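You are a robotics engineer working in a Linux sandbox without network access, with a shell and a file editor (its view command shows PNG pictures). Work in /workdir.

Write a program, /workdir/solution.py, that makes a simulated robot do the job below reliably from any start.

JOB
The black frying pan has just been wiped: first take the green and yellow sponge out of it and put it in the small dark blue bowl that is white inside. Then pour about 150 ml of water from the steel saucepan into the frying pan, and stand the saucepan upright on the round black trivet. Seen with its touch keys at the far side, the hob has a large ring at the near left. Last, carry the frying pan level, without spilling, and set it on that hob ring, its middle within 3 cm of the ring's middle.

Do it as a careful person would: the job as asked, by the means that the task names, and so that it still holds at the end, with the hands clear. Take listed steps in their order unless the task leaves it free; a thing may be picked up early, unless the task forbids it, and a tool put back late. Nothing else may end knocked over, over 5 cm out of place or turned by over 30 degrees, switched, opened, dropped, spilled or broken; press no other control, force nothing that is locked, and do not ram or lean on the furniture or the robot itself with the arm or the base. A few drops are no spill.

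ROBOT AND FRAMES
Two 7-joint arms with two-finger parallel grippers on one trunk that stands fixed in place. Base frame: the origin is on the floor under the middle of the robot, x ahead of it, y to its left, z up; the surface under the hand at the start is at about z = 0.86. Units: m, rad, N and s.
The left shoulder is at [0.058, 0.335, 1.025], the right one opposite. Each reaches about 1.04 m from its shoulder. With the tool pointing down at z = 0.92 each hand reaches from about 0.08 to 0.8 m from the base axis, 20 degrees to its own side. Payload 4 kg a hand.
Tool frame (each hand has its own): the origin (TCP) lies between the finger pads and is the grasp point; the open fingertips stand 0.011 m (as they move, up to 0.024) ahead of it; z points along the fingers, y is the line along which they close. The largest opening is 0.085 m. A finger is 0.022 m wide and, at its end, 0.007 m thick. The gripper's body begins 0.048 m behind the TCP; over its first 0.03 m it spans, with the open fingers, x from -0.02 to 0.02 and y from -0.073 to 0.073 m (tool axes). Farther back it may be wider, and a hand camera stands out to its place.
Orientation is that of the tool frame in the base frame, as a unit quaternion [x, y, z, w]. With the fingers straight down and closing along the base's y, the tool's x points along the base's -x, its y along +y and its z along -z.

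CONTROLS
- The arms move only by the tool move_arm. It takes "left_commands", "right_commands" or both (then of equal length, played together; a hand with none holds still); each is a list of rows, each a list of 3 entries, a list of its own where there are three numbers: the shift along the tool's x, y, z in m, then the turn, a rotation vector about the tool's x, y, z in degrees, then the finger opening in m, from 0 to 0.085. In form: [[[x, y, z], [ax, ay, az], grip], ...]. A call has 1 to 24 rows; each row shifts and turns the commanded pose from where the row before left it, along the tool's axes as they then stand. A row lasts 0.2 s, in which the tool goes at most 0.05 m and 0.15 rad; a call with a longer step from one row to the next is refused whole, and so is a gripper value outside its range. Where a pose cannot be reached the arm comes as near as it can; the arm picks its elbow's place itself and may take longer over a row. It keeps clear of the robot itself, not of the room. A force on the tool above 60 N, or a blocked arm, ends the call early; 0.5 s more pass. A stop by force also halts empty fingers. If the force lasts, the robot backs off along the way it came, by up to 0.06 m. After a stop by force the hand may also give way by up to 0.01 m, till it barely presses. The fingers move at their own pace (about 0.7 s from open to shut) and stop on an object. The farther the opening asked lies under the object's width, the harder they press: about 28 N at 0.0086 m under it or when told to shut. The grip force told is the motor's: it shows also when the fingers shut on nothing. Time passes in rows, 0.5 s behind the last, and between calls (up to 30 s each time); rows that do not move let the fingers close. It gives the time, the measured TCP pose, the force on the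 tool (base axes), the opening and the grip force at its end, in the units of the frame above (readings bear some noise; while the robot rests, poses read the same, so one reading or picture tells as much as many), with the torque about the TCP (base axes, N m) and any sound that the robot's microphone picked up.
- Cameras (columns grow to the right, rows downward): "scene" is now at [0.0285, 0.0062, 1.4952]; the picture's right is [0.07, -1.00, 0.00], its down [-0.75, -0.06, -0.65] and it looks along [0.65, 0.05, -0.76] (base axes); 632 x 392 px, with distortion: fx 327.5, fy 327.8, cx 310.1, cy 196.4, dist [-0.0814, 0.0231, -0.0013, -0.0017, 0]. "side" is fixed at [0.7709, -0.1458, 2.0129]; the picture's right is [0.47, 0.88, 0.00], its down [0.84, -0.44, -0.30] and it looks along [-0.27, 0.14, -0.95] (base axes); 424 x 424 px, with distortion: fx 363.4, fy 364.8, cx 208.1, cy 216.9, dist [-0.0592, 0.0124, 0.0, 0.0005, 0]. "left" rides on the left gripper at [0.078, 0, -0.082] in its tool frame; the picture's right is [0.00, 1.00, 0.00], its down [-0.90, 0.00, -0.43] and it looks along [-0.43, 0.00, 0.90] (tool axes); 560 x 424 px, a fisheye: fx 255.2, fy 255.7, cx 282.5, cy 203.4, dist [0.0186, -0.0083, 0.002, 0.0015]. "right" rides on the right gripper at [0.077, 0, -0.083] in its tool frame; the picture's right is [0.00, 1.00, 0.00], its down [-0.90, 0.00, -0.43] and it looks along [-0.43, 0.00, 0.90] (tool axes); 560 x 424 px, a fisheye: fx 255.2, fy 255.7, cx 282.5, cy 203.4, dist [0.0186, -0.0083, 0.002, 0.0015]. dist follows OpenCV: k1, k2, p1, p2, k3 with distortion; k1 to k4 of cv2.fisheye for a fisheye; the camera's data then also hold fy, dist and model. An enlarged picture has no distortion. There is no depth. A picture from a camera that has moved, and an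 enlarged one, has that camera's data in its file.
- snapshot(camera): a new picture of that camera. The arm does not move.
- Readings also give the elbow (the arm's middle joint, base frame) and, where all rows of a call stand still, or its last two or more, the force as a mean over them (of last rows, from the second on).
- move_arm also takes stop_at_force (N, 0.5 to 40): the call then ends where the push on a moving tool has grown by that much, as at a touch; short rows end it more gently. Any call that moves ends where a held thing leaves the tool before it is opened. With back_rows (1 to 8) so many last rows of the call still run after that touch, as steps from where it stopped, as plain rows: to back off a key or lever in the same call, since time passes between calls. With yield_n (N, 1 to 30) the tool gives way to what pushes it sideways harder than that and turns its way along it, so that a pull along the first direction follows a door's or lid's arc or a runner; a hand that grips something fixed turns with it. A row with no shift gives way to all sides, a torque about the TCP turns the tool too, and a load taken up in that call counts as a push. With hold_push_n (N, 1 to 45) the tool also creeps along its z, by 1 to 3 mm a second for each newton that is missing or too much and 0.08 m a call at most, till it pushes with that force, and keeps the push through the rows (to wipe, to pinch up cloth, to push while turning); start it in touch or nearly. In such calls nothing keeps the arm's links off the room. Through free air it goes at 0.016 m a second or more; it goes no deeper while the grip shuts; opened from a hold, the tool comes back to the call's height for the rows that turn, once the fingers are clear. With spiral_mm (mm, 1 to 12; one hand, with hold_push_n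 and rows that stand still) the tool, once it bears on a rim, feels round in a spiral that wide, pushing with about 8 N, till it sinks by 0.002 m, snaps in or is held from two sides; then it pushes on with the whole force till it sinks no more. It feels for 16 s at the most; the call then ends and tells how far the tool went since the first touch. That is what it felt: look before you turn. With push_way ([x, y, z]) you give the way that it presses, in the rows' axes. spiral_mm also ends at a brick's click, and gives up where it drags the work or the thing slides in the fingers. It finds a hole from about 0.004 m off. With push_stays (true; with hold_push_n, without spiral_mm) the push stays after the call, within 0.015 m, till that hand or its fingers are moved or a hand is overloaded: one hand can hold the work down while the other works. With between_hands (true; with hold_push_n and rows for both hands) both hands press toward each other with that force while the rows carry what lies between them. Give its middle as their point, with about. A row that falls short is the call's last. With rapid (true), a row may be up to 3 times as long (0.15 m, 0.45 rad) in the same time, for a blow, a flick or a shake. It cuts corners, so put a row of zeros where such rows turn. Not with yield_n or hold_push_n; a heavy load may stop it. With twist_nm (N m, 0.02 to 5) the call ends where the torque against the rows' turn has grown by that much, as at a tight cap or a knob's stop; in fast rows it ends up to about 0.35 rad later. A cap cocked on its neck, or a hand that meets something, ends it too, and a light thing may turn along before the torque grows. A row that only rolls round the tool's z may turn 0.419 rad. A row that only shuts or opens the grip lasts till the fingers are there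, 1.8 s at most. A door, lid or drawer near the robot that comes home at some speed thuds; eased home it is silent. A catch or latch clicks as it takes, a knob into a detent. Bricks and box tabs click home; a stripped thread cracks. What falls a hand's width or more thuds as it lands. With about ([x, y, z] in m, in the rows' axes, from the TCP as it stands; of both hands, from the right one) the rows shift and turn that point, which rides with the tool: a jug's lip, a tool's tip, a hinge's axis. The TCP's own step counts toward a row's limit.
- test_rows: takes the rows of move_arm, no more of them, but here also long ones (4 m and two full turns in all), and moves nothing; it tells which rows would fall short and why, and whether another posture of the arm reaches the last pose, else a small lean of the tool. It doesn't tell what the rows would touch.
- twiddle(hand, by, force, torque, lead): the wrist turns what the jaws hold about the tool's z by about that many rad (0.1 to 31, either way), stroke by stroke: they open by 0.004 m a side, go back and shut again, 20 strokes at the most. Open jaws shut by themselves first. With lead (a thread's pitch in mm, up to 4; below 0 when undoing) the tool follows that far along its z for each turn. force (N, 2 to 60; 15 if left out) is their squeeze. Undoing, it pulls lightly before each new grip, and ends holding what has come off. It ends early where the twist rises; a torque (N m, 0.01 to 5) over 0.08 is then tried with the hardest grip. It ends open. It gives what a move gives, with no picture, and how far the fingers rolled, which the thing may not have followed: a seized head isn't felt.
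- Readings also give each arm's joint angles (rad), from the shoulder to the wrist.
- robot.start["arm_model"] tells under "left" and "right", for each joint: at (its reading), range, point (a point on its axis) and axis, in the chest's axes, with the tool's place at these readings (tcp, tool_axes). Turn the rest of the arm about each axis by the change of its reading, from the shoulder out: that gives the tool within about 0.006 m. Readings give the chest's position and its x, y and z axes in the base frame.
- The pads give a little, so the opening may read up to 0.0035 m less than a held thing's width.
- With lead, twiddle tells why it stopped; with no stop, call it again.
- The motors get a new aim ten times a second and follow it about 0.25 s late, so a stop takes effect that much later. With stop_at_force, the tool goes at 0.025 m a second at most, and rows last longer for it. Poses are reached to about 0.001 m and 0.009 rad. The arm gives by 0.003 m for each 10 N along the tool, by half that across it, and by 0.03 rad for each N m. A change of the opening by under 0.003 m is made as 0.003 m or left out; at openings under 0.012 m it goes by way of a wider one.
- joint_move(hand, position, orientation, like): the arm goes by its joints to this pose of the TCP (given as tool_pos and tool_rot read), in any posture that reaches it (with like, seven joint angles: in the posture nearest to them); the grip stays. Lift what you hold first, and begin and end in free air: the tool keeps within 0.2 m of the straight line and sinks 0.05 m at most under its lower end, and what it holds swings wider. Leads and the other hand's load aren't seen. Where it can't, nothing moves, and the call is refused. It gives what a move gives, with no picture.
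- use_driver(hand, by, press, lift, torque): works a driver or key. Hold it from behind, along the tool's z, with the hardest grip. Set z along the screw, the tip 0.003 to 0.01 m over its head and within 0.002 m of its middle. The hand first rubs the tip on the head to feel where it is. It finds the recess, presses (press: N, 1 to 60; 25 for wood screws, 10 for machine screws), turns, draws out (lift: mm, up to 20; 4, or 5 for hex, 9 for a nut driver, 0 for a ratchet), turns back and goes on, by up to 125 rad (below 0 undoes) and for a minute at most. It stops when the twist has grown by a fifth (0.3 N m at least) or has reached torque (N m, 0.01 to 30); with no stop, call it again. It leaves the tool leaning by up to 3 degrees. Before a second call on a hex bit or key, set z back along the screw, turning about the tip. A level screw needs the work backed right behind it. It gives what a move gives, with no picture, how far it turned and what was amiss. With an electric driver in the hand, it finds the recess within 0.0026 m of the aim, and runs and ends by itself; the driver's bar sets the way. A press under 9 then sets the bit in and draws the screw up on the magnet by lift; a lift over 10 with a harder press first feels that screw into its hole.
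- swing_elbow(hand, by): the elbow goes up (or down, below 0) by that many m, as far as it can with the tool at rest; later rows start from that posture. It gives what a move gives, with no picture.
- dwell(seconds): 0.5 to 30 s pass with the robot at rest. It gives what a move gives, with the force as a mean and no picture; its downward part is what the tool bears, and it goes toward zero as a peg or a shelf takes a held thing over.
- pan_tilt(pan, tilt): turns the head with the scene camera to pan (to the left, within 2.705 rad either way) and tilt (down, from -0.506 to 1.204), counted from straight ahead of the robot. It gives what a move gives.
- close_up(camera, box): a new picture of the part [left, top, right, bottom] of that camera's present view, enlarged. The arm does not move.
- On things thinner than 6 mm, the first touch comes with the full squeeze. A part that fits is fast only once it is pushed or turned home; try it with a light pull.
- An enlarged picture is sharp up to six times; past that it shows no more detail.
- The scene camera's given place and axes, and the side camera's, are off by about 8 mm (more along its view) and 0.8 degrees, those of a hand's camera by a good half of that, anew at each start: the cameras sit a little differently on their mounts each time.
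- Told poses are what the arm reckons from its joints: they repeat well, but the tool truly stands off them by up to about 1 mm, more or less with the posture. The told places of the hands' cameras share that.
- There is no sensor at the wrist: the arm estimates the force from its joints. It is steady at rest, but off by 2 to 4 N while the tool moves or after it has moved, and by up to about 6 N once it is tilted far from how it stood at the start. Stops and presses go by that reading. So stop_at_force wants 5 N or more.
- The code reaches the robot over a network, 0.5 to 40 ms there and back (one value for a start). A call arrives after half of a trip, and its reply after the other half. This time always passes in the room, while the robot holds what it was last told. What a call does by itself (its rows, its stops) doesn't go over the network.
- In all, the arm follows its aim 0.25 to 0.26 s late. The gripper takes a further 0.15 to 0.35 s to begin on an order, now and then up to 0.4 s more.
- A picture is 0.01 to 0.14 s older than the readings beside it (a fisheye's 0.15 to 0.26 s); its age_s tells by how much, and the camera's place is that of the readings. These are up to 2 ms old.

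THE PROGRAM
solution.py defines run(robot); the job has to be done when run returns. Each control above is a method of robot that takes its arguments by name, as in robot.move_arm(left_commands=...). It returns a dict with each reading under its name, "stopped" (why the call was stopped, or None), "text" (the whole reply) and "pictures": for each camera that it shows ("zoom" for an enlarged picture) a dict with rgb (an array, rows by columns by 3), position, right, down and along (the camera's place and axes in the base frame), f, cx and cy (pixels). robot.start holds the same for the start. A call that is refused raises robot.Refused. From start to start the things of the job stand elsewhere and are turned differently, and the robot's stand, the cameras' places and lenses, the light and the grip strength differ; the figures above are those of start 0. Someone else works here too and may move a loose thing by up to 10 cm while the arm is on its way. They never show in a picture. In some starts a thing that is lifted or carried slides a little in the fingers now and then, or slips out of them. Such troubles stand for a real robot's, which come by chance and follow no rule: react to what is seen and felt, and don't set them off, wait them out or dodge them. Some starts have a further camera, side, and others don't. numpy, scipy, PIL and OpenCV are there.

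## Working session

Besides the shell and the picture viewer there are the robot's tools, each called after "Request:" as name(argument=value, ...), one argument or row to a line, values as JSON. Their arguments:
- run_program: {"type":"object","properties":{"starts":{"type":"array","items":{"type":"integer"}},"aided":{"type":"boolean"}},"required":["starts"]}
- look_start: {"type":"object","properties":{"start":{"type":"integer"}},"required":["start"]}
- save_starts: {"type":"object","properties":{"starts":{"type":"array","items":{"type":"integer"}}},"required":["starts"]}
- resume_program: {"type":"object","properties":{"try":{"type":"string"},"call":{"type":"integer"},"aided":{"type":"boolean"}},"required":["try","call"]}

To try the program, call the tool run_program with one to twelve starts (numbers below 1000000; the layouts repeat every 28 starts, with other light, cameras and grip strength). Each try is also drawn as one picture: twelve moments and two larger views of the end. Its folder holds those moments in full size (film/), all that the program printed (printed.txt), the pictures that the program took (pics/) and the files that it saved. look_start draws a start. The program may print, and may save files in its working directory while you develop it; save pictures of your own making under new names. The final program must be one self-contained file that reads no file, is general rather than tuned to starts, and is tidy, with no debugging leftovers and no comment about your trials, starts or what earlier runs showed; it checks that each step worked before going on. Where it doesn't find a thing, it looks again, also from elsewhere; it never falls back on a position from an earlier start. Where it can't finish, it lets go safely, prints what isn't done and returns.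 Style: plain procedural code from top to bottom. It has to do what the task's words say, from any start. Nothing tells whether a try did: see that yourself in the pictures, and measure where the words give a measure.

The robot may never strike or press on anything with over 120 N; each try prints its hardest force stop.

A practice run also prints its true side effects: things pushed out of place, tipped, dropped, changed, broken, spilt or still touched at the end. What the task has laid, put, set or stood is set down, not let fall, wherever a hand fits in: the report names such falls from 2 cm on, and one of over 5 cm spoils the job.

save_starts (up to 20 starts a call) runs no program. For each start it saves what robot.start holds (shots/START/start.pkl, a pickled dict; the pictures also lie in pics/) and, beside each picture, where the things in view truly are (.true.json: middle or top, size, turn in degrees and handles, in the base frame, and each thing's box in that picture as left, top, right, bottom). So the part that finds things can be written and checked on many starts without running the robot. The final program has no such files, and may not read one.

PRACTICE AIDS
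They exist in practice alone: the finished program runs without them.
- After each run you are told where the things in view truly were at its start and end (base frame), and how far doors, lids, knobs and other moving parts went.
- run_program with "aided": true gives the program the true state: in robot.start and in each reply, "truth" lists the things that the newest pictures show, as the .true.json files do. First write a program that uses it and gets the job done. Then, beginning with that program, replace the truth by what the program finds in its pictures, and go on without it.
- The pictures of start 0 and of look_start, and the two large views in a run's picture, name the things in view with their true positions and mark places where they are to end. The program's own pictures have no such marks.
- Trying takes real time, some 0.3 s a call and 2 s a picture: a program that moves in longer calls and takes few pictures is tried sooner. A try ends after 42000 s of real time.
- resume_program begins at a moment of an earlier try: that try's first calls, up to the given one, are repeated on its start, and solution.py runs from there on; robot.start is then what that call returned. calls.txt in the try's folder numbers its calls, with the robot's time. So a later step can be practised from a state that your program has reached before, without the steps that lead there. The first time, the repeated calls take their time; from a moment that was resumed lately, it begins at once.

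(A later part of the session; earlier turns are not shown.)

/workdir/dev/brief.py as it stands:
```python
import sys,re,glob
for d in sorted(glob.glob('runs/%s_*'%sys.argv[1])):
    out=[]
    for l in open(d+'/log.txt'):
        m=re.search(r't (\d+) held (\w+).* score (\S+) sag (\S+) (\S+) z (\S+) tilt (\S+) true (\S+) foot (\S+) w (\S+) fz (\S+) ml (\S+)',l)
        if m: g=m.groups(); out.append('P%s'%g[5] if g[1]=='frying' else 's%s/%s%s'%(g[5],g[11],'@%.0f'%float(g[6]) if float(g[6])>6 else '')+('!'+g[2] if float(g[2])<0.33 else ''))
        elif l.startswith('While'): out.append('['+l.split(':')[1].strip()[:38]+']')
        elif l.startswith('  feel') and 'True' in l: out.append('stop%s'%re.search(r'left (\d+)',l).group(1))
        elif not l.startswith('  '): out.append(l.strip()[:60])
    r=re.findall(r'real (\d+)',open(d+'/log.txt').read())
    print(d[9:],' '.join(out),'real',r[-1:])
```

Request:
run_program(
  starts=[110,111,112,113,114,115,116,117,118,119,120,121],
  aided=true,
)

```text
start 110: the program ran to its end; ended at 311 s after 150 calls; force stops 0; side effects: none; picture: runs/022_start110/film.png
truly, at the start (base frame, m): sponge middle [0.596, 0.025, 0.886]; navy flowered bowl middle [0.917, -0.236, 0.89], turned 88.0 degrees; saucepan middle [0.59, -0.353, 0.909], turned -90.0 degrees; frying pan middle [0.621, 0.095, 0.903], turned 70.0 degrees; trivet top [0.372, -0.257, 0.878], turned 92.0 degrees; hob back right ring top [0.398, 0.32, 0.866], turned 90.0 degrees; trivet middle [0.372, -0.257, 0.869], turned 92.0 degrees
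truly, at the end (base frame, m): sponge middle [0.928, -0.234, 0.914]; navy flowered bowl middle [0.917, -0.236, 0.89], turned 88.0 degrees; saucepan middle [0.45, -0.3, 0.927], turned -26.0 degrees; frying pan middle [0.417, 0.396, 0.903], turned 74.0 degrees; trivet top [0.372, -0.257, 0.878], turned 92.0 degrees; hob back right ring top [0.398, 0.32, 0.866], turned 90.0 degrees; meat pie middle [0.447, -0.742, 0.881], turned 90.0 degrees; pastry brush middle [0.28, -0.667, 0.869], turned 90.0 degrees; meat pie middle [0.448, -0.522, 0.881], turned 90.0 degrees; flour bag middle [0.527, -0.971, 0.946], turned 134.0 degrees
truly, parts that move: hob power key slides from 0 (shut) to 2 (open) mm: -0 at the start, -0 to -0 on the way, -0 at the end; hob minus key slides from 0 (shut) to 2 (open) mm: -0 at the start, -0 to -0 on the way, -0 at the end; hob plus key slides from 0 (shut) to 2 (open) mm: -0 at the start, -0 to -0 on the way, -0 at the end; hob one zone key slides from 0 (shut) to 2 (open) mm: -0 at the start, -0 to -0 on the way, -0 at the end; hob two zone key slides from 0 (shut) to 2 (open) mm: -0 at the start, -0 to -0 on the way, -0 at the end; hob three zone key slides from 0 (shut) to 2 (open) mm: -0 at the start, -0 to -0 on the way, -0 at the end; hob four zone key slides from 0 (shut) to 2 (open) mm: -0 at the start, -0 to -0 on the way, -0 at the end
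Poured 159 ml.
While setting the frying pan on the ring: the frying pan has slid too far in the fingers.
The job is done.

start 111: the program ran to its end; ended at 491 s after 267 calls; force stops 0; side effects: spilled 6 ml or g; something was spilt; picture: runs/022_start111/film.png
truly, at the start (base frame, m): sponge middle [0.596, 0.024, 0.886]; navy flowered bowl middle [0.996, -0.225, 0.89], turned -64.0 degrees; saucepan middle [0.59, -0.353, 0.909], turned -90.0 degrees; frying pan middle [0.621, 0.095, 0.903], turned 70.0 degrees; trivet top [0.347, -0.283, 0.878], turned 43.0 degrees; hob back right ring top [0.398, 0.32, 0.866], turned 90.0 degrees; trivet middle [0.347, -0.283, 0.869], turned 43.0 degrees
truly, at the end (base frame, m): sponge middle [1.008, -0.223, 0.915]; navy flowered bowl middle [0.996, -0.225, 0.89], turned -64.0 degrees; saucepan middle [0.423, -0.316, 0.927], turned -24.0 degrees; frying pan middle [0.468, 0.357, 0.903], turned 22.0 degrees; trivet top [0.347, -0.283, 0.878], turned 43.0 degrees; hob back right ring top [0.398, 0.32, 0.866], turned 90.0 degrees; meat pie middle [0.447, -0.742, 0.881], turned 90.0 degrees; pastry brush middle [0.28, -0.667, 0.869], turned 90.0 degrees; meat pie middle [0.448, -0.522, 0.881], turned 90.0 degrees; flour bag middle [0.527, -0.971, 0.946], turned 134.0 degrees
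truly, parts that move: hob power key slides from 0 (shut) to 2 (open) mm: -0 at the start, -0 to -0 on the way, -0 at the end; hob minus key slides from 0 (shut) to 2 (open) mm: -0 at the start, -0 to -0 on the way, -0 at the end; hob plus key slides from 0 (shut) to 2 (open) mm: -0 at the start, -0 to -0 on the way, -0 at the end; hob one zone key slides from 0 (shut) to 2 (open) mm: -0 at the start, -0 to -0 on the way, -0 at the end; hob two zone key slides from 0 (shut) to 2 (open) mm: -0 at the start, -0 to -0 on the way, -0 at the end; hob three zone key slides from 0 (shut) to 2 (open) mm: -0 at the start, -0 to -0 on the way, -0 at the end; hob four zone key slides from 0 (shut) to 2 (open) mm: -0 at the start, -0 to -0 on the way, -0 at the end
Poured 137 ml.
While setting the frying pan on the ring: the frying pan has slid too far in the fingers.
While setting the frying pan on the ring: the frying pan has slid too far in the fingers.
While setting the frying pan on the ring: the frying pan has slid too far in the fingers.
While setting the frying pan on the ring: the frying pan has slid too far in the fingers.
While setting the frying pan on the ring: the frying pan has slid too far in the fingers.
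While setting the frying pan on the ring: the frying pan has slid too far in the fingers.
While setting the frying pan on the ring: the frying pan has slid too far in the fingers.
The job is done.

start 112: the program ran to its end; ended at 294 s after 133 calls; force stops 0; side effects: none; picture: runs/022_start112/film.png
truly, at the start (base frame, m): sponge middle [0.596, 0.074, 0.886]; navy flowered bowl middle [0.939, 0.106, 0.89], turned 13.0 degrees; saucepan middle [0.59, -0.303, 0.909], turned -90.0 degrees; frying pan middle [0.621, 0.145, 0.903], turned 70.0 degrees; trivet top [0.331, -0.236, 0.878], turned -46.0 degrees; hob back right ring top [0.398, 0.37, 0.866], turned 90.0 degrees; trivet middle [0.331, -0.236, 0.869], turned -46.0 degrees
truly, at the end (base frame, m): sponge middle [0.95, 0.103, 0.914]; navy flowered bowl middle [0.939, 0.106, 0.89], turned 13.0 degrees; saucepan middle [0.408, -0.27, 0.927], turned -26.0 degrees; frying pan middle [0.417, 0.444, 0.903], turned 71.0 degrees; trivet top [0.331, -0.236, 0.878], turned -46.0 degrees; hob back right ring top [0.398, 0.37, 0.866], turned 90.0 degrees; meat pie middle [0.447, -0.692, 0.881], turned 90.0 degrees; pastry brush middle [0.28, -0.617, 0.869], turned 90.0 degrees; flour bag middle [0.527, -0.921, 0.946], turned 134.0 degrees; meat pie middle [0.448, -0.472, 0.881], turned 90.0 degrees; dough ball middle [0.488, -1.033, 0.884]
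truly, parts that move: hob power key slides from 0 (shut) to 2 (open) mm: -0 at the start, -0 to -0 on the way, -0 at the end; hob minus key slides from 0 (shut) to 2 (open) mm: -0 at the start, -0 to -0 on the way, -0 at the end; hob plus key slides from 0 (shut) to 2 (open) mm: -0 at the start, -0 to -0 on the way, -0 at the end; hob four zone key slides from 0 (shut) to 2 (open) mm: -0 at the start, -0 to -0 on the way, -0 at the end; hob two zone key slides from 0 (shut) to 2 (open) mm: -0 at the start, -0 to -0 on the way, -0 at the end; hob three zone key slides from 0 (shut) to 2 (open) mm: -0 at the start, -0 to -0 on the way, -0 at the end; hob one zone key slides from 0 (shut) to 2 (open) mm: -0 at the start, -0 to -0 on the way, -0 at the end
Poured 148 ml.
The job is done.

start 113: the program ran to its end; ended at 346 s after 173 calls; force stops 0; side effects: none; picture: runs/022_start113/film.png
truly, at the start (base frame, m): sponge middle [0.596, 0.074, 0.886]; navy flowered bowl middle [0.952, -0.038, 0.89], turned -144.0 degrees; saucepan middle [0.77, -0.329, 0.909], turned 18.0 degrees; frying pan middle [0.621, 0.145, 0.903], turned 70.0 degrees; trivet top [0.326, -0.199, 0.878], turned 13.0 degrees; hob back right ring top [0.398, 0.37, 0.866], turned 90.0 degrees; trivet middle [0.326, -0.199, 0.869], turned 13.0 degrees; hob minus key middle [0.764, 0.132, 0.866], slid to -0.0 (shut 0.0, open 0.002); hob plus key middle [0.764, 0.172, 0.866], slid to -0.0 (shut 0.0, open 0.002); hob power key middle [0.764, 0.092, 0.866], slid to -0.0 (shut 0.0, open 0.002); hob one zone key middle [0.764, 0.232, 0.866], slid to -0.0 (shut 0.0, open 0.002); hob two zone key middle [0.764, 0.272, 0.866], slid to -0.0 (shut 0.0, open 0.002); hob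 three zone key middle [0.764, 0.312, 0.866], slid to -0.0 (shut 0.0, open 0.002)
truly, at the end (base frame, m): sponge middle [0.963, -0.042, 0.914]; navy flowered bowl middle [0.952, -0.038, 0.89], turned -144.0 degrees; saucepan middle [0.411, -0.229, 0.927], turned -23.0 degrees; frying pan middle [0.41, 0.446, 0.903], turned 79.0 degrees; trivet top [0.326, -0.199, 0.878], turned 13.0 degrees; hob back right ring top [0.398, 0.37, 0.866], turned 90.0 degrees; meat pie middle [0.447, -0.692, 0.881], turned 90.0 degrees; pastry brush middle [0.28, -0.617, 0.869], turned 90.0 degrees; flour bag middle [0.527, -0.921, 0.946], turned 134.0 degrees; meat pie middle [0.448, -0.472, 0.881], turned 90.0 degrees; dough ball middle [0.488, -1.033, 0.884]
truly, parts that move: hob minus key slides from 0 (shut) to 2 (open) mm: -0 at the start, -0 to -0 on the way, -0 at the end; hob plus key slides from 0 (shut) to 2 (open) mm: -0 at the start, -0 to -0 on the way, -0 at the end; hob power key slides from 0 (shut) to 2 (open) mm: -0 at the start, -0 to -0 on the way, -0 at the end; hob one zone key slides from 0 (shut) to 2 (open) mm: -0 at the start, -0 to -0 on the way, -0 at the end; hob two zone key slides from 0 (shut) to 2 (open) mm: -0 at the start, -0 to -0 on the way, -0 at the end; hob three zone key slides from 0 (shut) to 2 (open) mm: -0 at the start, -0 to -0 on the way, -0 at the end; hob four zone key slides from 0 (shut) to 2 (open) mm: -0 at the start, -0 to -0 on the way, -0 at the end
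Poured 148 ml.
While setting the frying pan on the ring: the frying pan has slid too far in the fingers.
While setting the frying pan on the ring: the frying pan has slid too far in the fingers.
The job is done.

start 114: the program ran to its end; ended at 325 s after 153 calls; force stops 0; side effects: none; picture: runs/022_start114/film.png
truly, at the start (base frame, m): sponge middle [0.596, 0.024, 0.886]; navy flowered bowl middle [0.891, -0.307, 0.89], turned 50.0 degrees; saucepan middle [0.59, -0.353, 0.909], turned -90.0 degrees; frying pan middle [0.621, 0.095, 0.903], turned 70.0 degrees; trivet top [0.358, -0.259, 0.878], turned -98.0 degrees; hob back right ring top [0.398, 0.32, 0.866], turned 90.0 degrees; trivet middle [0.358, -0.259, 0.869], turned -98.0 degrees; hob plus key middle [0.764, 0.122, 0.866], slid to -0.0 (shut 0.0, open 0.002); hob minus key middle [0.764, 0.082, 0.866], slid to -0.0 (shut 0.0, open 0.002); hob power key middle [0.764, 0.042, 0.866], slid to -0.0 (shut 0.0, open 0.002); hob one zone key middle [0.764, 0.182, 0.866], slid to -0.0 (shut 0.0, open 0.002); hob two zone key middle [0.764, 0.222, 0.866], slid to -0.0 (shut 0.0, open 0.002); meat pie middle [0.448, -0.522, 0.881], turned 90.0 degrees; hob three zone key middle [0.764, 0.262, 0.866], slid to -0.0 (shut 0.0, open 0.002); hob four zone key middle [0.764, 0.302, 0.866], slid to -0.0 (shut 0.0, open 0.002)
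truly, at the end (base frame, m): sponge middle [0.904, -0.307, 0.915]; navy flowered bowl middle [0.891, -0.307, 0.89], turned 50.0 degrees; saucepan middle [0.433, -0.294, 0.927], turned -25.0 degrees; frying pan middle [0.422, 0.389, 0.903], turned 71.0 degrees; trivet top [0.358, -0.259, 0.878], turned -98.0 degrees; hob back right ring top [0.398, 0.32, 0.866], turned 90.0 degrees; meat pie middle [0.447, -0.742, 0.881], turned 90.0 degrees; pastry brush middle [0.28, -0.667, 0.869], turned 90.0 degrees; meat pie middle [0.448, -0.522, 0.881], turned 90.0 degrees; flour bag middle [0.527, -0.971, 0.946], turned 134.0 degrees
truly, parts that move: hob plus key slides from 0 (shut) to 2 (open) mm: -0 at the start, -0 to -0 on the way, -0 at the end; hob minus key slides from 0 (shut) to 2 (open) mm: -0 at the start, -0 to -0 on the way, -0 at the end; hob power key slides from 0 (shut) to 2 (open) mm: -0 at the start, -0 to -0 on the way, -0 at the end; hob one zone key slides from 0 (shut) to 2 (open) mm: -0 at the start, -0 to -0 on the way, -0 at the end; hob two zone key slides from 0 (shut) to 2 (open) mm: -0 at the start, -0 to -0 on the way, -0 at the end; hob three zone key slides from 0 (shut) to 2 (open) mm: -0 at the start, -0 to -0 on the way, -0 at the end; hob four zone key slides from 0 (shut) to 2 (open) mm: -0 at the start, -0 to -0 on the way, -0 at the end
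Poured 151 ml.
While setting the frying pan on the ring: the frying pan has slid too far in the fingers.
The job is done.

start 115: the program ran to its end; ended at 357 s after 165 calls; force stops 0; side effects: none; picture: runs/022_start115/film.png
truly, at the start (base frame, m): sponge middle [0.546, -0.025, 0.886]; navy flowered bowl middle [0.918, -0.06, 0.89], turned -78.0 degrees; saucepan middle [0.646, -0.368, 0.909], turned -173.0 degrees; frying pan middle [0.571, 0.045, 0.903], turned 70.0 degrees; trivet top [0.266, -0.255, 0.878], turned -86.0 degrees; hob back right ring top [0.348, 0.27, 0.866], turned 90.0 degrees; trivet middle [0.266, -0.255, 0.869], turned -86.0 degrees; hob plus key middle [0.714, 0.072, 0.866], slid to -0.0 (shut 0.0, open 0.002); hob one zone key middle [0.714, 0.132, 0.866], slid to -0.0 (shut 0.0, open 0.002); hob minus key middle [0.714, 0.032, 0.866], slid to -0.0 (shut 0.0, open 0.002); hob two zone key middle [0.714, 0.172, 0.866], slid to -0.0 (shut 0.0, open 0.002); hob power key middle [0.714, -0.008, 0.866], slid to -0.0 (shut 0.0, open 0.002); hob three zone key middle [0.714, 0.212, 0.866], slid to -0.0 (shut 0.0, open 0.002); hob four zone key middle [0.714, 0.252, 0.866], slid to -0.0 (shut 0.0, open 0.002); meat pie middle [0.398, -0.572, 0.881], turned 90.0 degrees
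truly, at the end (base frame, m): sponge middle [0.93, -0.064, 0.915]; navy flowered bowl middle [0.918, -0.06, 0.89], turned -78.0 degrees; saucepan middle [0.333, -0.291, 0.927], turned -26.0 degrees; frying pan middle [0.37, 0.354, 0.903], turned 70.0 degrees; trivet top [0.266, -0.255, 0.878], turned -86.0 degrees; hob back right ring top [0.348, 0.27, 0.866], turned 90.0 degrees; meat pie middle [0.397, -0.792, 0.881], turned 90.0 degrees; pastry brush middle [0.23, -0.717, 0.869], turned 90.0 degrees; meat pie middle [0.398, -0.572, 0.881], turned 90.0 degrees; flour bag middle [0.477, -1.021, 0.946], turned 134.0 degrees; glass bowl middle [0.65, -0.9, 0.887], turned 90.0 degrees
truly, parts that move: hob plus key slides from 0 (shut) to 2 (open) mm: -0 at the start, -0 to -0 on the way, -0 at the end; hob one zone key slides from 0 (shut) to 2 (open) mm: -0 at the start, -0 to -0 on the way, -0 at the end; hob minus key slides from 0 (shut) to 2 (open) mm: -0 at the start, -0 to -0 on the way, -0 at the end; hob two zone key slides from 0 (shut) to 2 (open) mm: -0 at the start, -0 to -0 on the way, -0 at the end; hob power key slides from 0 (shut) to 2 (open) mm: -0 at the start, -0 to -0 on the way, -0 at the end; hob three zone key slides from 0 (shut) to 2 (open) mm: -0 at the start, -0 to -0 on the way, -0 at the end; hob four zone key slides from 0 (shut) to 2 (open) mm: -0 at the start, -0 to -0 on the way, -0 at the end
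Poured 141 ml.
While setting the frying pan on the ring: the frying pan has slid too far in the fingers.
While setting the frying pan on the ring: the frying pan has slid too far in the fingers.
The job is done.

start 116: the program ran to its end; ended at 286 s after 128 calls; force stops 0; side effects: none; picture: runs/022_start116/film.png
truly, at the start (base frame, m): sponge middle [0.546, -0.025, 0.886]; navy flowered bowl middle [0.797, -0.381, 0.89], turned -135.0 degrees; saucepan middle [0.54, -0.403, 0.909], turned -90.0 degrees; frying pan middle [0.571, 0.045, 0.903], turned 70.0 degrees; trivet top [0.254, -0.3, 0.878], turned 177.0 degrees; hob back right ring top [0.348, 0.27, 0.866], turned 90.0 degrees; trivet middle [0.254, -0.3, 0.869], turned 177.0 degrees; hob minus key middle [0.714, 0.032, 0.866], slid to -0.0 (shut 0.0, open 0.002); hob plus key middle [0.714, 0.072, 0.866], slid to -0.0 (shut 0.0, open 0.002); hob power key middle [0.714, -0.008, 0.866], slid to -0.0 (shut 0.0, open 0.002); hob one zone key middle [0.714, 0.132, 0.866], slid to -0.0 (shut 0.0, open 0.002); hob two zone key middle [0.714, 0.172, 0.866], slid to -0.0 (shut 0.0, open 0.002); hob three zone key middle [0.714, 0.212, 0.866], slid to -0.0 (shut 0.0, open 0.002)
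truly, at the end (base frame, m): sponge middle [0.807, -0.38, 0.914]; navy flowered bowl middle [0.797, -0.381, 0.89], turned -135.0 degrees; saucepan middle [0.341, -0.335, 0.927], turned -24.0 degrees; frying pan middle [0.377, 0.345, 0.903], turned 68.0 degrees; trivet top [0.254, -0.3, 0.878], turned 177.0 degrees; hob back right ring top [0.348, 0.27, 0.866], turned 90.0 degrees; meat pie middle [0.397, -0.792, 0.881], turned 90.0 degrees; pastry brush middle [0.23, -0.717, 0.869], turned 90.0 degrees; meat pie middle [0.398, -0.572, 0.881], turned 90.0 degrees; flour bag middle [0.477, -1.021, 0.946], turned 134.0 degrees; glass bowl middle [0.65, -0.9, 0.887], turned 90.0 degrees
truly, parts that move: hob minus key slides from 0 (shut) to 2 (open) mm: -0 at the start, -0 to -0 on the way, -0 at the end; hob plus key slides from 0 (shut) to 2 (open) mm: -0 at the start, -0 to -0 on the way, -0 at the end; hob power key slides from 0 (shut) to 2 (open) mm: -0 at the start, -0 to -0 on the way, -0 at the end; hob one zone key slides from 0 (shut) to 2 (open) mm: -0 at the start, -0 to -0 on the way, -0 at the end; hob two zone key slides from 0 (shut) to 2 (open) mm: -0 at the start, -0 to -0 on the way, -0 at the end; hob three zone key slides from 0 (shut) to 2 (open) mm: -0 at the start, -0 to -0 on the way, -0 at the end; hob four zone key slides from 0 (shut) to 2 (open) mm: -0 at the start, -0 to -0 on the way, -0 at the end
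Poured 143 ml.
The job is done.

start 117: the program ran to its end; ended at 336 s after 160 calls; force stops 0; side effects: none; picture: runs/022_start117/film.png
truly, at the start (base frame, m): sponge middle [0.546, -0.025, 0.886]; navy flowered bowl middle [0.811, -0.447, 0.89], turned -56.0 degrees; saucepan middle [0.54, -0.403, 0.909], turned -90.0 degrees; frying pan middle [0.571, 0.045, 0.903], turned 70.0 degrees; trivet top [0.308, -0.346, 0.878], turned -46.0 degrees; hob back right ring top [0.348, 0.27, 0.866], turned 90.0 degrees; trivet middle [0.308, -0.346, 0.869], turned -46.0 degrees; meat pie middle [0.398, -0.572, 0.881], turned 90.0 degrees; hob plus key middle [0.714, 0.072, 0.866], slid to -0.0 (shut 0.0, open 0.002); hob minus key middle [0.714, 0.032, 0.866], slid to -0.0 (shut 0.0, open 0.002); hob power key middle [0.714, -0.008, 0.866], slid to -0.0 (shut 0.0, open 0.002); hob one zone key middle [0.714, 0.132, 0.866], slid to -0.0 (shut 0.0, open 0.002)
truly, at the end (base frame, m): sponge middle [0.823, -0.448, 0.915]; navy flowered bowl middle [0.811, -0.447, 0.89], turned -56.0 degrees; saucepan middle [0.382, -0.376, 0.927], turned -24.0 degrees; frying pan middle [0.386, 0.338, 0.903], turned 55.0 degrees; trivet top [0.308, -0.346, 0.878], turned -46.0 degrees; hob back right ring top [0.348, 0.27, 0.866], turned 90.0 degrees; meat pie middle [0.397, -0.792, 0.881], turned 90.0 degrees; pastry brush middle [0.23, -0.717, 0.869], turned 90.0 degrees; meat pie middle [0.398, -0.572, 0.881], turned 90.0 degrees; flour bag middle [0.477, -1.021, 0.946], turned 134.0 degrees; glass bowl middle [0.65, -0.9, 0.887], turned 90.0 degrees
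truly, parts that move: hob plus key slides from 0 (shut) to 2 (open) mm: -0 at the start, -0 to -0 on the way, -0 at the end; hob minus key slides from 0 (shut) to 2 (open) mm: -0 at the start, -0 to -0 on the way, -0 at the end; hob power key slides from 0 (shut) to 2 (open) mm: -0 at the start, -0 to -0 on the way, -0 at the end; hob one zone key slides from 0 (shut) to 2 (open) mm: -0 at the start, -0 to -0 on the way, -0 at the end; hob two zone key slides from 0 (shut) to 2 (open) mm: -0 at the start, -0 to -0 on the way, -0 at the end; hob three zone key slides from 0 (shut) to 2 (open) mm: -0 at the start, -0 to -0 on the way, -0 at the end; hob four zone key slides from 0 (shut) to 2 (open) mm: -0 at the start, -0 to -0 on the way, -0 at the end
Poured 150 ml.
While setting the frying pan on the ring: the frying pan has slid too far in the fingers.
While setting the frying pan on the ring: the frying pan has slid too far in the fingers.
The job is done.

start 118: the program ran to its end; ended at 288 s after 133 calls; force stops 0; side effects: none; picture: runs/022_start118/film.png
truly, at the start (base frame, m): sponge middle [0.596, 0.074, 0.886]; navy flowered bowl middle [0.982, -0.171, 0.89], turned 135.0 degrees; saucepan middle [0.59, -0.303, 0.909], turned -90.0 degrees; frying pan middle [0.621, 0.145, 0.903], turned 70.0 degrees; trivet top [0.374, -0.263, 0.878], turned 78.0 degrees; hob back right ring top [0.398, 0.37, 0.866], turned 90.0 degrees; trivet middle [0.374, -0.263, 0.869], turned 78.0 degrees; meat pie middle [0.448, -0.472, 0.881], turned 90.0 degrees; hob plus key middle [0.764, 0.172, 0.866], slid to -0.0 (shut 0.0, open 0.002); hob minus key middle [0.764, 0.132, 0.866], slid to -0.0 (shut 0.0, open 0.002); hob power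 key middle [0.764, 0.092, 0.866], slid to -0.0 (shut 0.0, open 0.002); hob one zone key middle [0.764, 0.232, 0.866], slid to -0.0 (shut 0.0, open 0.002); hob two zone key middle [0.764, 0.272, 0.866], slid to -0.0 (shut 0.0, open 0.002)
truly, at the end (base frame, m): sponge middle [0.995, -0.168, 0.915]; navy flowered bowl middle [0.982, -0.171, 0.89], turned 135.0 degrees; saucepan middle [0.452, -0.302, 0.927], turned -26.0 degrees; frying pan middle [0.426, 0.44, 0.903], turned 64.0 degrees; trivet top [0.374, -0.263, 0.878], turned 78.0 degrees; hob back right ring top [0.398, 0.37, 0.866], turned 90.0 degrees; meat pie middle [0.447, -0.692, 0.881], turned 90.0 degrees; pastry brush middle [0.28, -0.617, 0.869], turned 90.0 degrees; flour bag middle [0.527, -0.921, 0.946], turned 134.0 degrees; meat pie middle [0.448, -0.472, 0.881], turned 90.0 degrees; dough ball middle [0.488, -1.033, 0.884]
truly, parts that move: hob plus key slides from 0 (shut) to 2 (open) mm: -0 at the start, -0 to -0 on the way, -0 at the end; hob minus key slides from 0 (shut) to 2 (open) mm: -0 at the start, -0 to -0 on the way, -0 at the end; hob power key slides from 0 (shut) to 2 (open) mm: -0 at the start, -0 to -0 on the way, -0 at the end; hob one zone key slides from 0 (shut) to 2 (open) mm: -0 at the start, -0 to -0 on the way, -0 at the end; hob two zone key slides from 0 (shut) to 2 (open) mm: -0 at the start, -0 to -0 on the way, -0 at the end; hob three zone key slides from 0 (shut) to 2 (open) mm: -0 at the start, -0 to -0 on the way, -0 at the end; hob four zone key slides from 0 (shut) to 2 (open) mm: -0 at the start, -0 to -0 on the way, -0 at the end
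Poured 146 ml.
The job is done.

start 119: the program ran to its end; ended at 309 s after 148 calls; force stops 0; side effects: none; picture: runs/022_start119/film.png
truly, at the start (base frame, m): sponge middle [0.646, 0.025, 0.886]; navy flowered bowl middle [0.963, -0.33, 0.89], turned 71.0 degrees; saucepan middle [0.64, -0.353, 0.909], turned -90.0 degrees; frying pan middle [0.671, 0.095, 0.903], turned 70.0 degrees; trivet top [0.423, -0.274, 0.878], turned 8.0 degrees; hob back right ring top [0.448, 0.32, 0.866], turned 90.0 degrees; trivet middle [0.423, -0.274, 0.869], turned 8.0 degrees
truly, at the end (base frame, m): sponge middle [0.975, -0.329, 0.914]; navy flowered bowl middle [0.963, -0.33, 0.89], turned 71.0 degrees; saucepan middle [0.505, -0.309, 0.927], turned -26.0 degrees; frying pan middle [0.458, 0.402, 0.903], turned 83.0 degrees; trivet top [0.423, -0.274, 0.878], turned 8.0 degrees; hob back right ring top [0.448, 0.32, 0.866], turned 90.0 degrees; pastry brush middle [0.33, -0.667, 0.869], turned 90.0 degrees; meat pie middle [0.497, -0.742, 0.881], turned 90.0 degrees; meat pie middle [0.498, -0.522, 0.881], turned 90.0 degrees; flour bag middle [0.577, -0.971, 0.946], turned 134.0 degrees
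truly, parts that move: hob power key slides from 0 (shut) to 2 (open) mm: -0 at the start, -0 to -0 on the way, -0 at the end; hob minus key slides from 0 (shut) to 2 (open) mm: -0 at the start, -0 to -0 on the way, -0 at the end; hob plus key slides from 0 (shut) to 2 (open) mm: -0 at the start, -0 to -0 on the way, -0 at the end; hob one zone key slides from 0 (shut) to 2 (open) mm: -0 at the start, -0 to -0 on the way, -0 at the end; hob two zone key slides from 0 (shut) to 2 (open) mm: -0 at the start, -0 to -0 on the way, -0 at the end; hob three zone key slides from 0 (shut) to 2 (open) mm: -0 at the start, -0 to -0 on the way, -0 at the end; hob four zone key slides from 0 (shut) to 2 (open) mm: -0 at the start, -0 to -0 on the way, -0 at the end
Poured 162 ml.
While setting the frying pan on the ring: the frying pan has slid too far in the fingers.
The job is done.

start 120: the program ran to its end; ended at 276 s after 125 calls; force stops 0; side effects: none; picture: runs/022_start120/film.png
truly, at the start (base frame, m): sponge middle [0.546, -0.025, 0.886]; navy flowered bowl middle [0.931, -0.039, 0.89], turned -8.0 degrees; saucepan middle [0.54, -0.403, 0.909], turned -90.0 degrees; frying pan middle [0.571, 0.045, 0.903], turned 70.0 degrees; trivet top [0.265, -0.284, 0.878], turned -174.0 degrees; hob back right ring top [0.348, 0.27, 0.866], turned 90.0 degrees; trivet middle [0.265, -0.284, 0.869], turned -174.0 degrees; hob two zone key middle [0.714, 0.172, 0.866], slid to -0.0 (shut 0.0, open 0.002); hob one zone key middle [0.714, 0.132, 0.866], slid to -0.0 (shut 0.0, open 0.002); hob four zone key middle [0.714, 0.252, 0.866], slid to -0.0 (shut 0.0, open 0.002); hob plus key middle [0.714, 0.072, 0.866], slid to -0.0 (shut 0.0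, open 0.002); hob minus key middle [0.714, 0.032, 0.866], slid to -0.0 (shut 0.0, open 0.002); meat pie middle [0.398, -0.572, 0.881], turned 90.0 degrees
truly, at the end (base frame, m): sponge middle [0.945, -0.035, 0.915]; navy flowered bowl middle [0.931, -0.039, 0.89], turned -9.0 degrees; saucepan middle [0.345, -0.323, 0.927], turned -26.0 degrees; frying pan middle [0.374, 0.344, 0.903], turned 68.0 degrees; trivet top [0.265, -0.284, 0.878], turned -174.0 degrees; hob back right ring top [0.348, 0.27, 0.866], turned 90.0 degrees; meat pie middle [0.397, -0.792, 0.881], turned 90.0 degrees; pastry brush middle [0.23, -0.717, 0.869], turned 90.0 degrees; meat pie middle [0.398, -0.572, 0.881], turned 90.0 degrees; flour bag middle [0.477, -1.021, 0.946], turned 134.0 degrees
truly, parts that move: hob two zone key slides from 0 (shut) to 2 (open) mm: -0 at the start, -0 to -0 on the way, -0 at the end; hob one zone key slides from 0 (shut) to 2 (open) mm: -0 at the start, -0 to -0 on the way, -0 at the end; hob four zone key slides from 0 (shut) to 2 (open) mm: -0 at the start, -0 to -0 on the way, -0 at the end; hob plus key slides from 0 (shut) to 2 (open) mm: -0 at the start, -0 to -0 on the way, -0 at the end; hob minus key slides from 0 (shut) to 2 (open) mm: -0 at the start, -0 to -0 on the way, -0 at the end; hob power key slides from 0 (shut) to 2 (open) mm: -0 at the start, -0 to -0 on the way, -0 at the end; hob three zone key slides from 0 (shut) to 2 (open) mm: -0 at the start, -0 to -0 on the way, -0 at the end
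Poured 156 ml.
The job is done.

start 121: the program ran to its end; ended at 344 s after 164 calls; force stops 0; side effects: none; picture: runs/022_start121/film.png
truly, at the start (base frame, m): sponge middle [0.596, 0.025, 0.886]; navy flowered bowl middle [0.915, -0.185, 0.89], turned -113.0 degrees; saucepan middle [0.59, -0.353, 0.909], turned -90.0 degrees; frying pan middle [0.621, 0.095, 0.903], turned 70.0 degrees; trivet top [0.317, -0.241, 0.878], turned 167.0 degrees; hob back right ring top [0.398, 0.32, 0.866], turned 90.0 degrees; trivet middle [0.317, -0.241, 0.869], turned 167.0 degrees; meat pie middle [0.448, -0.522, 0.881], turned 90.0 degrees; hob plus key middle [0.764, 0.122, 0.866], slid to -0.0 (shut 0.0, open 0.002); hob one zone key middle [0.764, 0.182, 0.866], slid to -0.0 (shut 0.0, open 0.002); hob minus key middle [0.764, 0.082, 0.866], slid to -0.0 (shut 0.0, open 0.002); hob two zone key middle [0.764, 0.222, 0.866], slid to -0.0 (shut 0.0, open 0.002); hob three zone key middle [0.764, 0.262, 0.866], slid to -0.0 (shut 0.0, open 0.002); hob four zone key middle [0.764, 0.302, 0.866], slid to -0.0 (shut 0.0, open 0.002)
truly, at the end (base frame, m): sponge middle [0.927, -0.183, 0.914]; navy flowered bowl middle [0.915, -0.185, 0.89], turned -113.0 degrees; saucepan middle [0.399, -0.288, 0.927], turned -27.0 degrees; frying pan middle [0.416, 0.395, 0.903], turned 74.0 degrees; trivet top [0.317, -0.241, 0.878], turned 167.0 degrees; hob back right ring top [0.398, 0.32, 0.866], turned 90.0 degrees; meat pie middle [0.447, -0.742, 0.881], turned 90.0 degrees; pastry brush middle [0.28, -0.667, 0.869], turned 90.0 degrees; meat pie middle [0.448, -0.522, 0.881], turned 90.0 degrees; flour bag middle [0.527, -0.971, 0.946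], turned 134.0 degrees
truly, parts that move: hob plus key slides from 0 (shut) to 2 (open) mm: -0 at the start, -0 to -0 on the way, -0 at the end; hob one zone key slides from 0 (shut) to 2 (open) mm: -0 at the start, -0 to -0 on the way, -0 at the end; hob minus key slides from 0 (shut) to 2 (open) mm: -0 at the start, -0 to -0 on the way, -0 at the end; hob two zone key slides from 0 (shut) to 2 (open) mm: -0 at the start, -0 to -0 on the way, -0 at the end; hob three zone key slides from 0 (shut) to 2 (open) mm: -0 at the start, -0 to -0 on the way, -0 at the end; hob four zone key slides from 0 (shut) to 2 (open) mm: -0 at the start, -0 to -0 on the way, -0 at the end; hob power key slides from 0 (shut) to 2 (open) mm: -0 at the start, -0 to -0 on the way, -0 at the end
Poured 148 ml.
While setting the frying pan on the ring: the frying pan has slid too far in the fingers.
While setting the frying pan on the ring: the frying pan has slid too far in the fingers.
The job is done.
```

```bash
cd /workdir; python3 dev/brief.py 022; grep -n "" runs/022_start111/log.txt | sed -n '/grip 0.0 /,$p' | grep -E "held|While|grip|Poured|plan pan" | cut -c1-150 | head -70
```

```text
start110 P41 P33 P34 s62/266 s63/242 s71/309!0.31 s74/474 s68/452 P34 s68/456 s69/466@28 s68/469@35!0.32 s69/307@29 Poured 159 ml. s70/284 s71/250 s70/153 stop51 P39 P39 P42 P44 P46 [the frying pan has slid too far in the] stop31 P41 P34 P39 stop30 The job is done. real ['10084']
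start111 P47 P35 P35 s64/449!0.32 s74/429 s73/449 s69/471 P35 s69/439 s69/434@26 s69/429@36 s69/297@27 Poured 137 ml. s70/217 s72/287 s72/322 stop49 P41 P44 P47 [the frying pan has slid too far in the] stop33 P43 P34 P34 P41 P48 [the frying pan has slid too far in the] stop30 P43 P42 P50 [the frying pan has slid too far in the] stop30 P44 P42 P51 [the frying pan has slid too far in the] stop30 P44 P39 P51 [the frying pan has slid too far in the] stop30 P46 P38 P45 [the frying pan has slid too far in the] stop31 P45 P41 P48 [the frying pan has slid too far in the] stop31 P45 P35 P42 stop30 The job is done. real ['14622']
start112 P32 P33 P33 P34 s64/236 s65/225 s73/284 s77/412 s71/409 P33 s70/394 s67/381@30 s67/385@39 s69/233@28 Poured 148 ml. s71/232 s71/200 s71/230 stop49 P37 P36 P38 P39 P42 stop31 The job is done. real ['9016']
start113 P35 P34 P34 P34 s63/454 s69/484 s70/448 s69/461 s71/475 s70/470 P35 s70/476 s72/444@30 s71/447@36 s75/295@28 Poured 148 ml. s74/284 s75/277 s74/283 stop54 P39 P39 P39 P39 P45 [the frying pan has slid too far in the] stop31 P35 P51 [the frying pan has slid too far in the] stop49 P35 P34 P34 stop30 The job is done. real ['10901']
start114 P33 P34 P34 s69/231 s75/382 s76/432 s75/375 s75/379 P34 s76/385 s74/367@28 s76/380@39 s77/216@28 Poured 151 ml. s76/168 s78/181 s78/175 stop53 P42 P42 P42 P41 P43 P48 [the frying pan has slid too far in the] stop33 P32 P31 P31 stop30 The job is done. real ['10384']
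start115 P42 s73/247 s72/250 s76/301 s79/438 s72/415 P34 s70/409 s68/418@27 s70/429@36 s71/276@28 Poured 141 ml. s71/228 s69/238 s69/249 s69/224 stop50 P41 P49 [the frying pan has slid too far in the] stop31 P43 P39 P39 P40 P42 P48 [the frying pan has slid too far in the] stop33 P30 P31 P31 stop29 The job is done. real ['11611']
start116 P34 s64/397 s66/377 s67/387 s67/401 P32 s67/403 s67/399@28 s66/404@38 s67/257@28 Poured 143 ml. s67/247 s68/224 s68/204 s69/231 s68/255 stop48 P35 P35 P37 P38 P39 P38 stop30 The job is done. real ['8422']
start117 P35 s68/360 s78/395 s77/350 s78/372 P32 s78/365 s79/368@28 s79/376@39 s80/218@29 Poured 150 ml. s81/172 s81/168 s80/173 s80/180 stop58 P35 stop4 P52 [the frying pan has slid too far in the] stop51 P36 P48 [the frying pan has slid too far in the] stop44 P35 P36 P37 P39 P39 P40 stop31 The job is done. real ['11125']
start118 P34 P32 P34 P35 s64/243 s66/231 s72/284 s76/412 s71/429 P35 s71/425 s69/391@29 s70/401@39 s70/245@28 Poured 146 ml. s71/228 s73/197 s75/231 stop49 P34 P40 P40 P40 P40 stop38 The job is done. real ['8759']
start119 P47 P37 P37 P36 s57/252 s60/205 s69/248!0.29 s75/438 s72/441 P36 s71/438 s69/421@29!0.29 s69/424@37!0.27 s69/259@29!0.27 Poured 162 ml. s78/218 s75/240 stop52 P41 P43 P44 P45 [the frying pan has slid too far in the] stop35 P49 P34 P37 stop32 The job is done. real ['8956']
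start120 P32 s75/446 s68/438 s69/429 s69/453 P33 s69/450 s70/437@28 s69/447@37 s69/282@28 Poured 156 ml. s70/282 s71/278 s72/273 s72/257 stop49 P34 P35 P36 P37 P38 P38 stop30 The job is done. real ['8876']
start121 P37 P35 P37 s62/238 s75/492 s73/464 s73/430 s72/472 P38 s71/468 s72/410@28 s69/422@36 s70/262@28 Poured 148 ml. s71/222 s75/216 s76/191 stop50 P49 [the frying pan has slid too far in the] stop32 P39 P36 P41 P48 [the frying pan has slid too far in the] stop32 P36 P39 P42 P45 stop32 The job is done. real ['11013']
32:  grip 0.0 0.0037 16.3 [-0.016, 0.59, -0.122, 1.723, -0.681, 0.782, 0.182]
33:  #13 t 90 held frying pan score 0.81 sag 0.4 -0.0 z 47 tilt 0.4 true 0 foot 0.866 w 0.0037 fz 5.0 ml 0 brim 80.0
34:  #14 t 94 held frying pan score 0.78 sag 0.0 -0.2 z 35 tilt 0.2 true 0 foot 0.881 w 0.0037 fz -3.9 ml 0 brim 80.0
36:  #15 t 98 held frying pan score 0.77 sag 0.1 -0.2 z 35 tilt 0.1 true 0 foot 0.883 w 0.0037 fz -4.3 ml 0 brim 80.0
43:  grip 0.0 0.0041 17.1 [-0.054, 0.742, -0.066, 1.15, 0.026, 1.264, 0.586]
44:  #18 t 111 held saucepan score 0.32 sag -0.6 3.6 z 64 tilt 1.0 true 0 foot 0.86 w 0.0041 fz 2.4 ml 449 brim 40.8
45:  #19 t 116 held saucepan score 0.42 sag -1.2 -1.7 z 74 tilt 2.1 true 4 foot 0.881 w 0.0063 fz -11.6 ml 429 brim 41.6
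47:  #20 t 123 held saucepan score 0.40 sag -0.9 -2.3 z 73 tilt 1.4 true 3 foot 0.889 w 0.0067 fz -10.4 ml 449 brim 40.8
49:  #21 t 130 held saucepan score 0.46 sag -0.7 -3.4 z 69 tilt 1.1 true 3 foot 0.894 w 0.0067 fz -10.6 ml 471 brim 39.8
50:  #22 t 134 held frying pan score 0.79 sag 0.0 -0.1 z 35 tilt 8.8 true 9 foot 0.858 w 0.0037 fz -3.7 ml 56 brim 71.6
51:  #23 t 138 held saucepan score 0.48 sag -0.1 -3.4 z 69 tilt 0.6 true 2 foot 0.923 w 0.0067 fz -10.6 ml 439 brim 41.2
52:  #24 t 150 held saucepan score 0.49 sag -0.8 -1.5 z 69 tilt 26.2 true 27 foot 0.924 w 0.0056 fz -10.9 ml 434 brim 41.4
53:  #25 t 154 held saucepan score 0.45 sag -0.4 -0.6 z 69 tilt 35.5 true 36 foot 0.882 w 0.0044 fz -9.0 ml 429 brim 41.7
54:  #26 t 181 held saucepan score 0.45 sag -0.1 0.3 z 69 tilt 27.2 true 28 foot 0.923 w 0.0037 fz -9.8 ml 297 brim 48.7
55:Poured 137 ml.
59:  #28 t 206 held saucepan score 0.47 sag 0.5 0.7 z 70 tilt 0.7 true 1 foot 0.893 w 0.0041 fz -9.6 ml 217 brim 54.3
61:  #29 t 213 held saucepan score 0.41 sag 0.3 1.5 z 72 tilt 1.1 true 1 foot 0.891 w 0.0041 fz -10.2 ml 287 brim 49.3
63:  #30 t 219 held saucepan score 0.47 sag 0.3 1.8 z 72 tilt 0.3 true 3 foot 0.891 w 0.0044 fz -9.9 ml 322 brim 47.2
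66:  grip 0.04 0.04 0.1 [-0.089, 0.305, -0.339, 1.861, 0.117, 1.019, 1.447]
68:  #33 t 231 held frying pan score 0.57 sag 0.5 0.1 z 41 tilt 0.5 true 5 foot 0.858 w 0.0063 fz -5.5 ml 93 brim 66.5
70:  #34 t 236 held frying pan score 0.63 sag -0.7 0.2 z 44 tilt 0.9 true 5 foot 0.858 w 0.0063 fz -4.6 ml 21 brim 78.2
72:  #35 t 242 held frying pan score 0.63 sag -1.0 -0.3 z 47 tilt 0.9 true 6 foot 0.857 w 0.0067 fz -1.3 ml 85 brim 67.5
73:While setting the frying pan on the ring: the frying pan has slid too far in the fingers.
75:  grip 0.035 0.0348 0.0 [-0.361, 0.436, -0.122, 2.023, -0.719, 0.84, 0.557]
78:  plan pan_route ((35, -1, 0), 0.0, [-0.4, 0.3, -0.0, 1.6, -0.5, 1.4, 0.4]) 0.0s
81:  plan pan_route ((35, -1, 0), 0.0, [-0.4, 0.3, -0.0, 1.7, -0.5, 1.4, 0.4]) 0.0s
84:  grip 0.0 0.0037 16.7 [-0.326, 0.476, -0.096, 1.955, -0.656, 0.915, 0.604]
85:  #39 t 271 held frying pan score 0.78 sag 1.0 0.5 z 43 tilt 1.1 true 0 foot 0.866 w 0.0037 fz 3.1 ml 14 brim 80.0
86:  #40 t 275 held frying pan score 0.61 sag 0.8 -1.0 z 34 tilt 1.3 true 5 foot 0.858 w 0.0063 fz -4.3 ml 0 brim 80.0
88:  #41 t 280 held frying pan score 0.62 sag 0.6 -1.3 z 34 tilt 1.0 true 5 foot 0.858 w 0.0067 fz -3.4 ml 38 brim 74.8
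90:  #42 t 286 held frying pan score 0.59 sag -1.0 -1.0 z 41 tilt 1.4 true 5 foot 0.858 w 0.0067 fz -3.3 ml 20 brim 78.5
92:  #43 t 291 held frying pan score 0.52 sag -2.0 -1.0 z 48 tilt 1.0 true 8 foot 0.855 w 0.0085 fz -3.7 ml 33 brim 75.7
93:While setting the frying pan on the ring: the frying pan has slid too far in the fingers.
95:  grip 0.035 0.0348 0.0 [-0.707, 0.529, 0.035, 1.857, -0.503, 1.183, 0.929]
98:  plan pan_route ((35, -1, 0), 0.0, [-0.8, 0.5, -0.0, 1.4, -0.4, 1.7, 0.8]) 0.1s
101:  plan pan_route ((35, -1, 0), 0.0, [-0.8, 0.4, -0.0, 1.4, -0.4, 1.7, 0.8]) 0.0s
104:  grip 0.0 0.0037 17.0 [-0.733, 0.55, -0.061, 1.808, -0.41, 1.194, 0.944]
105:  #47 t 315 held frying pan score 0.72 sag 0.9 0.4 z 43 tilt 1.0 true 0 foot 0.866 w 0.0037 fz 2.3 ml 76 brim 68.7
106:  #48 t 319 held frying pan score 0.57 sag -0.7 0.1 z 42 tilt 0.7 true 5 foot 0.858 w 0.0067 fz -4.4 ml 114 brim 64.0
108:  #49 t 322 held frying pan score 0.50 sag -2.4 0.1 z 50 tilt 1.6 true 8 foot 0.854 w 0.0085 fz -4.9 ml 33 brim 75.8
109:While setting the frying pan on the ring: the frying pan has slid too far in the fingers.
111:  grip 0.035 0.0348 0.1 [-0.716, 0.569, -0.065, 1.772, -0.412, 1.213, 0.916]
114:  plan pan_route ((35, -1, 0), 0.0, [-0.7, 0.5, -0.0, 1.3, -0.3, 1.8, 0.9]) 0.1s
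117:  plan pan_route ((35, -1, 0), 0.0, [-0.7, 0.5, -0.0, 1.3, -0.3, 1.8, 0.9]) 0.0s
120:  grip 0.0 0.0037 16.0 [-0.689, 0.586, -0.07, 1.733, -0.368, 1.248, 0.956]
121:  #53 t 347 held frying pan score 0.71 sag 0.8 0.5 z 44 tilt 0.9 true 0 foot 0.866 w 0.0037 fz 2.3 ml 0 brim 80.0
122:  #54 t 351 held frying pan score 0.52 sag -0.6 0.0 z 42 tilt 0.6 true 5 foot 0.858 w 0.0067 fz -4.1 ml 0 brim 80.0
124:  #55 t 354 held frying pan score 0.51 sag -1.3 0.3 z 51 tilt 0.7 true 8 foot 0.854 w 0.0085 fz -4.8 ml 0 brim 80.0
125:While setting the frying pan on the ring: the frying pan has slid too far in the fingers.
127:  grip 0.035 0.0348 0.0 [-0.672, 0.611, -0.073, 1.688, -0.372, 1.272, 0.927]
130:  plan pan_route ((35, -1, 0), 0.0, [-0.7, 0.6, -0.0, 1.2, -0.3, 1.8, 0.9]) 0.1s
133:  plan pan_route ((35, -1, 0), 0.0, [-0.7, 0.5, -0.0, 1.2, -0.3, 1.8, 0.9]) 0.0s
136:  grip 0.0 0.0037 16.5 [-0.642, 0.627, -0.065, 1.653, -0.339, 1.302, 0.99]
137:  #59 t 378 held frying pan score 0.70 sag 1.0 0.5 z 44 tilt 1.2 true 0 foot 0.866 w 0.0037 fz 2.3 ml 20 brim 78.6
138:  #60 t 382 held frying pan score 0.55 sag -1.3 -0.4 z 39 tilt 1.4 true 5 foot 0.859 w 0.0067 fz -6.0 ml 0 brim 80.0
140:  #61 t 385 held frying pan score 0.53 sag -1.3 -0.1 z 51 tilt 0.3 true 7 foot 0.856 w 0.0081 fz -4.5 ml 0 brim 80.0
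141:While setting the frying pan on the ring: the frying pan has slid too far in the fingers.
143:  grip 0.035 0.0348 0.0 [-0.621, 0.651, -0.066, 1.613, -0.34, 1.332, 0.953]
146:  plan pan_route ((50, -1, 0), 0.6, [-0.8, 0.5, -0.0, 1.3, -0.4, 1.8, 0.8]) 0.1s
149:  plan pan_route ((50, -1, 0), 0.6, [-0.8, 0.5, -0.0, 1.4, -0.4, 1.7, 0.8]) 0.0s
152:  grip 0.0 0.0044 17.6 [-0.705, 0.571, -0.061, 1.763, -0.391, 1.229, 0.942]
153:  #65 t 409 held frying pan score 0.72 sag 0.7 0.9 z 46 tilt 1.1 true 0 foot 0.866 w 0.0044 fz 4.2 ml 0 brim 80.0
154:  #66 t 413 held frying pan score 0.49 sag -0.8 -0.3 z 38 tilt 0.9 true 5 foot 0.858 w 0.007 fz -3.9 ml 4 brim 80.0
156:  #67 t 416 held frying pan score 0.50 sag -2.8 0.5 z 45 tilt 2.1 true 7 foot 0.857 w 0.0081 fz -4.7 ml 1 brim 80.0
157:While setting the frying pan on the ring: the frying pan has slid too far in the fingers.
159:  grip 0.035 0.0348 0.0 [-0.702, 0.583, -0.066, 1.745, -0.396, 1.243, 0.935]
162:  plan pan_route ((50, -1, 0), 0.6, [-0.7, 0.5, -0.0, 1.3, -0.3, 1.8, 0.9]) 0.1s
165:  plan pan_route ((50, -1, 0), 0.6, [-0.7, 0.5, -0.0, 1.3, -0.4, 1.8, 0.9]) 0.0s
168:  grip 0.0 0.0044 17.8 [-0.672, 0.588, -0.058, 1.724, -0.372, 1.255, 0.965]
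169:  #71 t 440 held frying pan score 0.72 sag 0.7 0.7 z 45 tilt 1.0 true 0 foot 0.866 w 0.0044 fz 3.1 ml 51 brim 72.4
```

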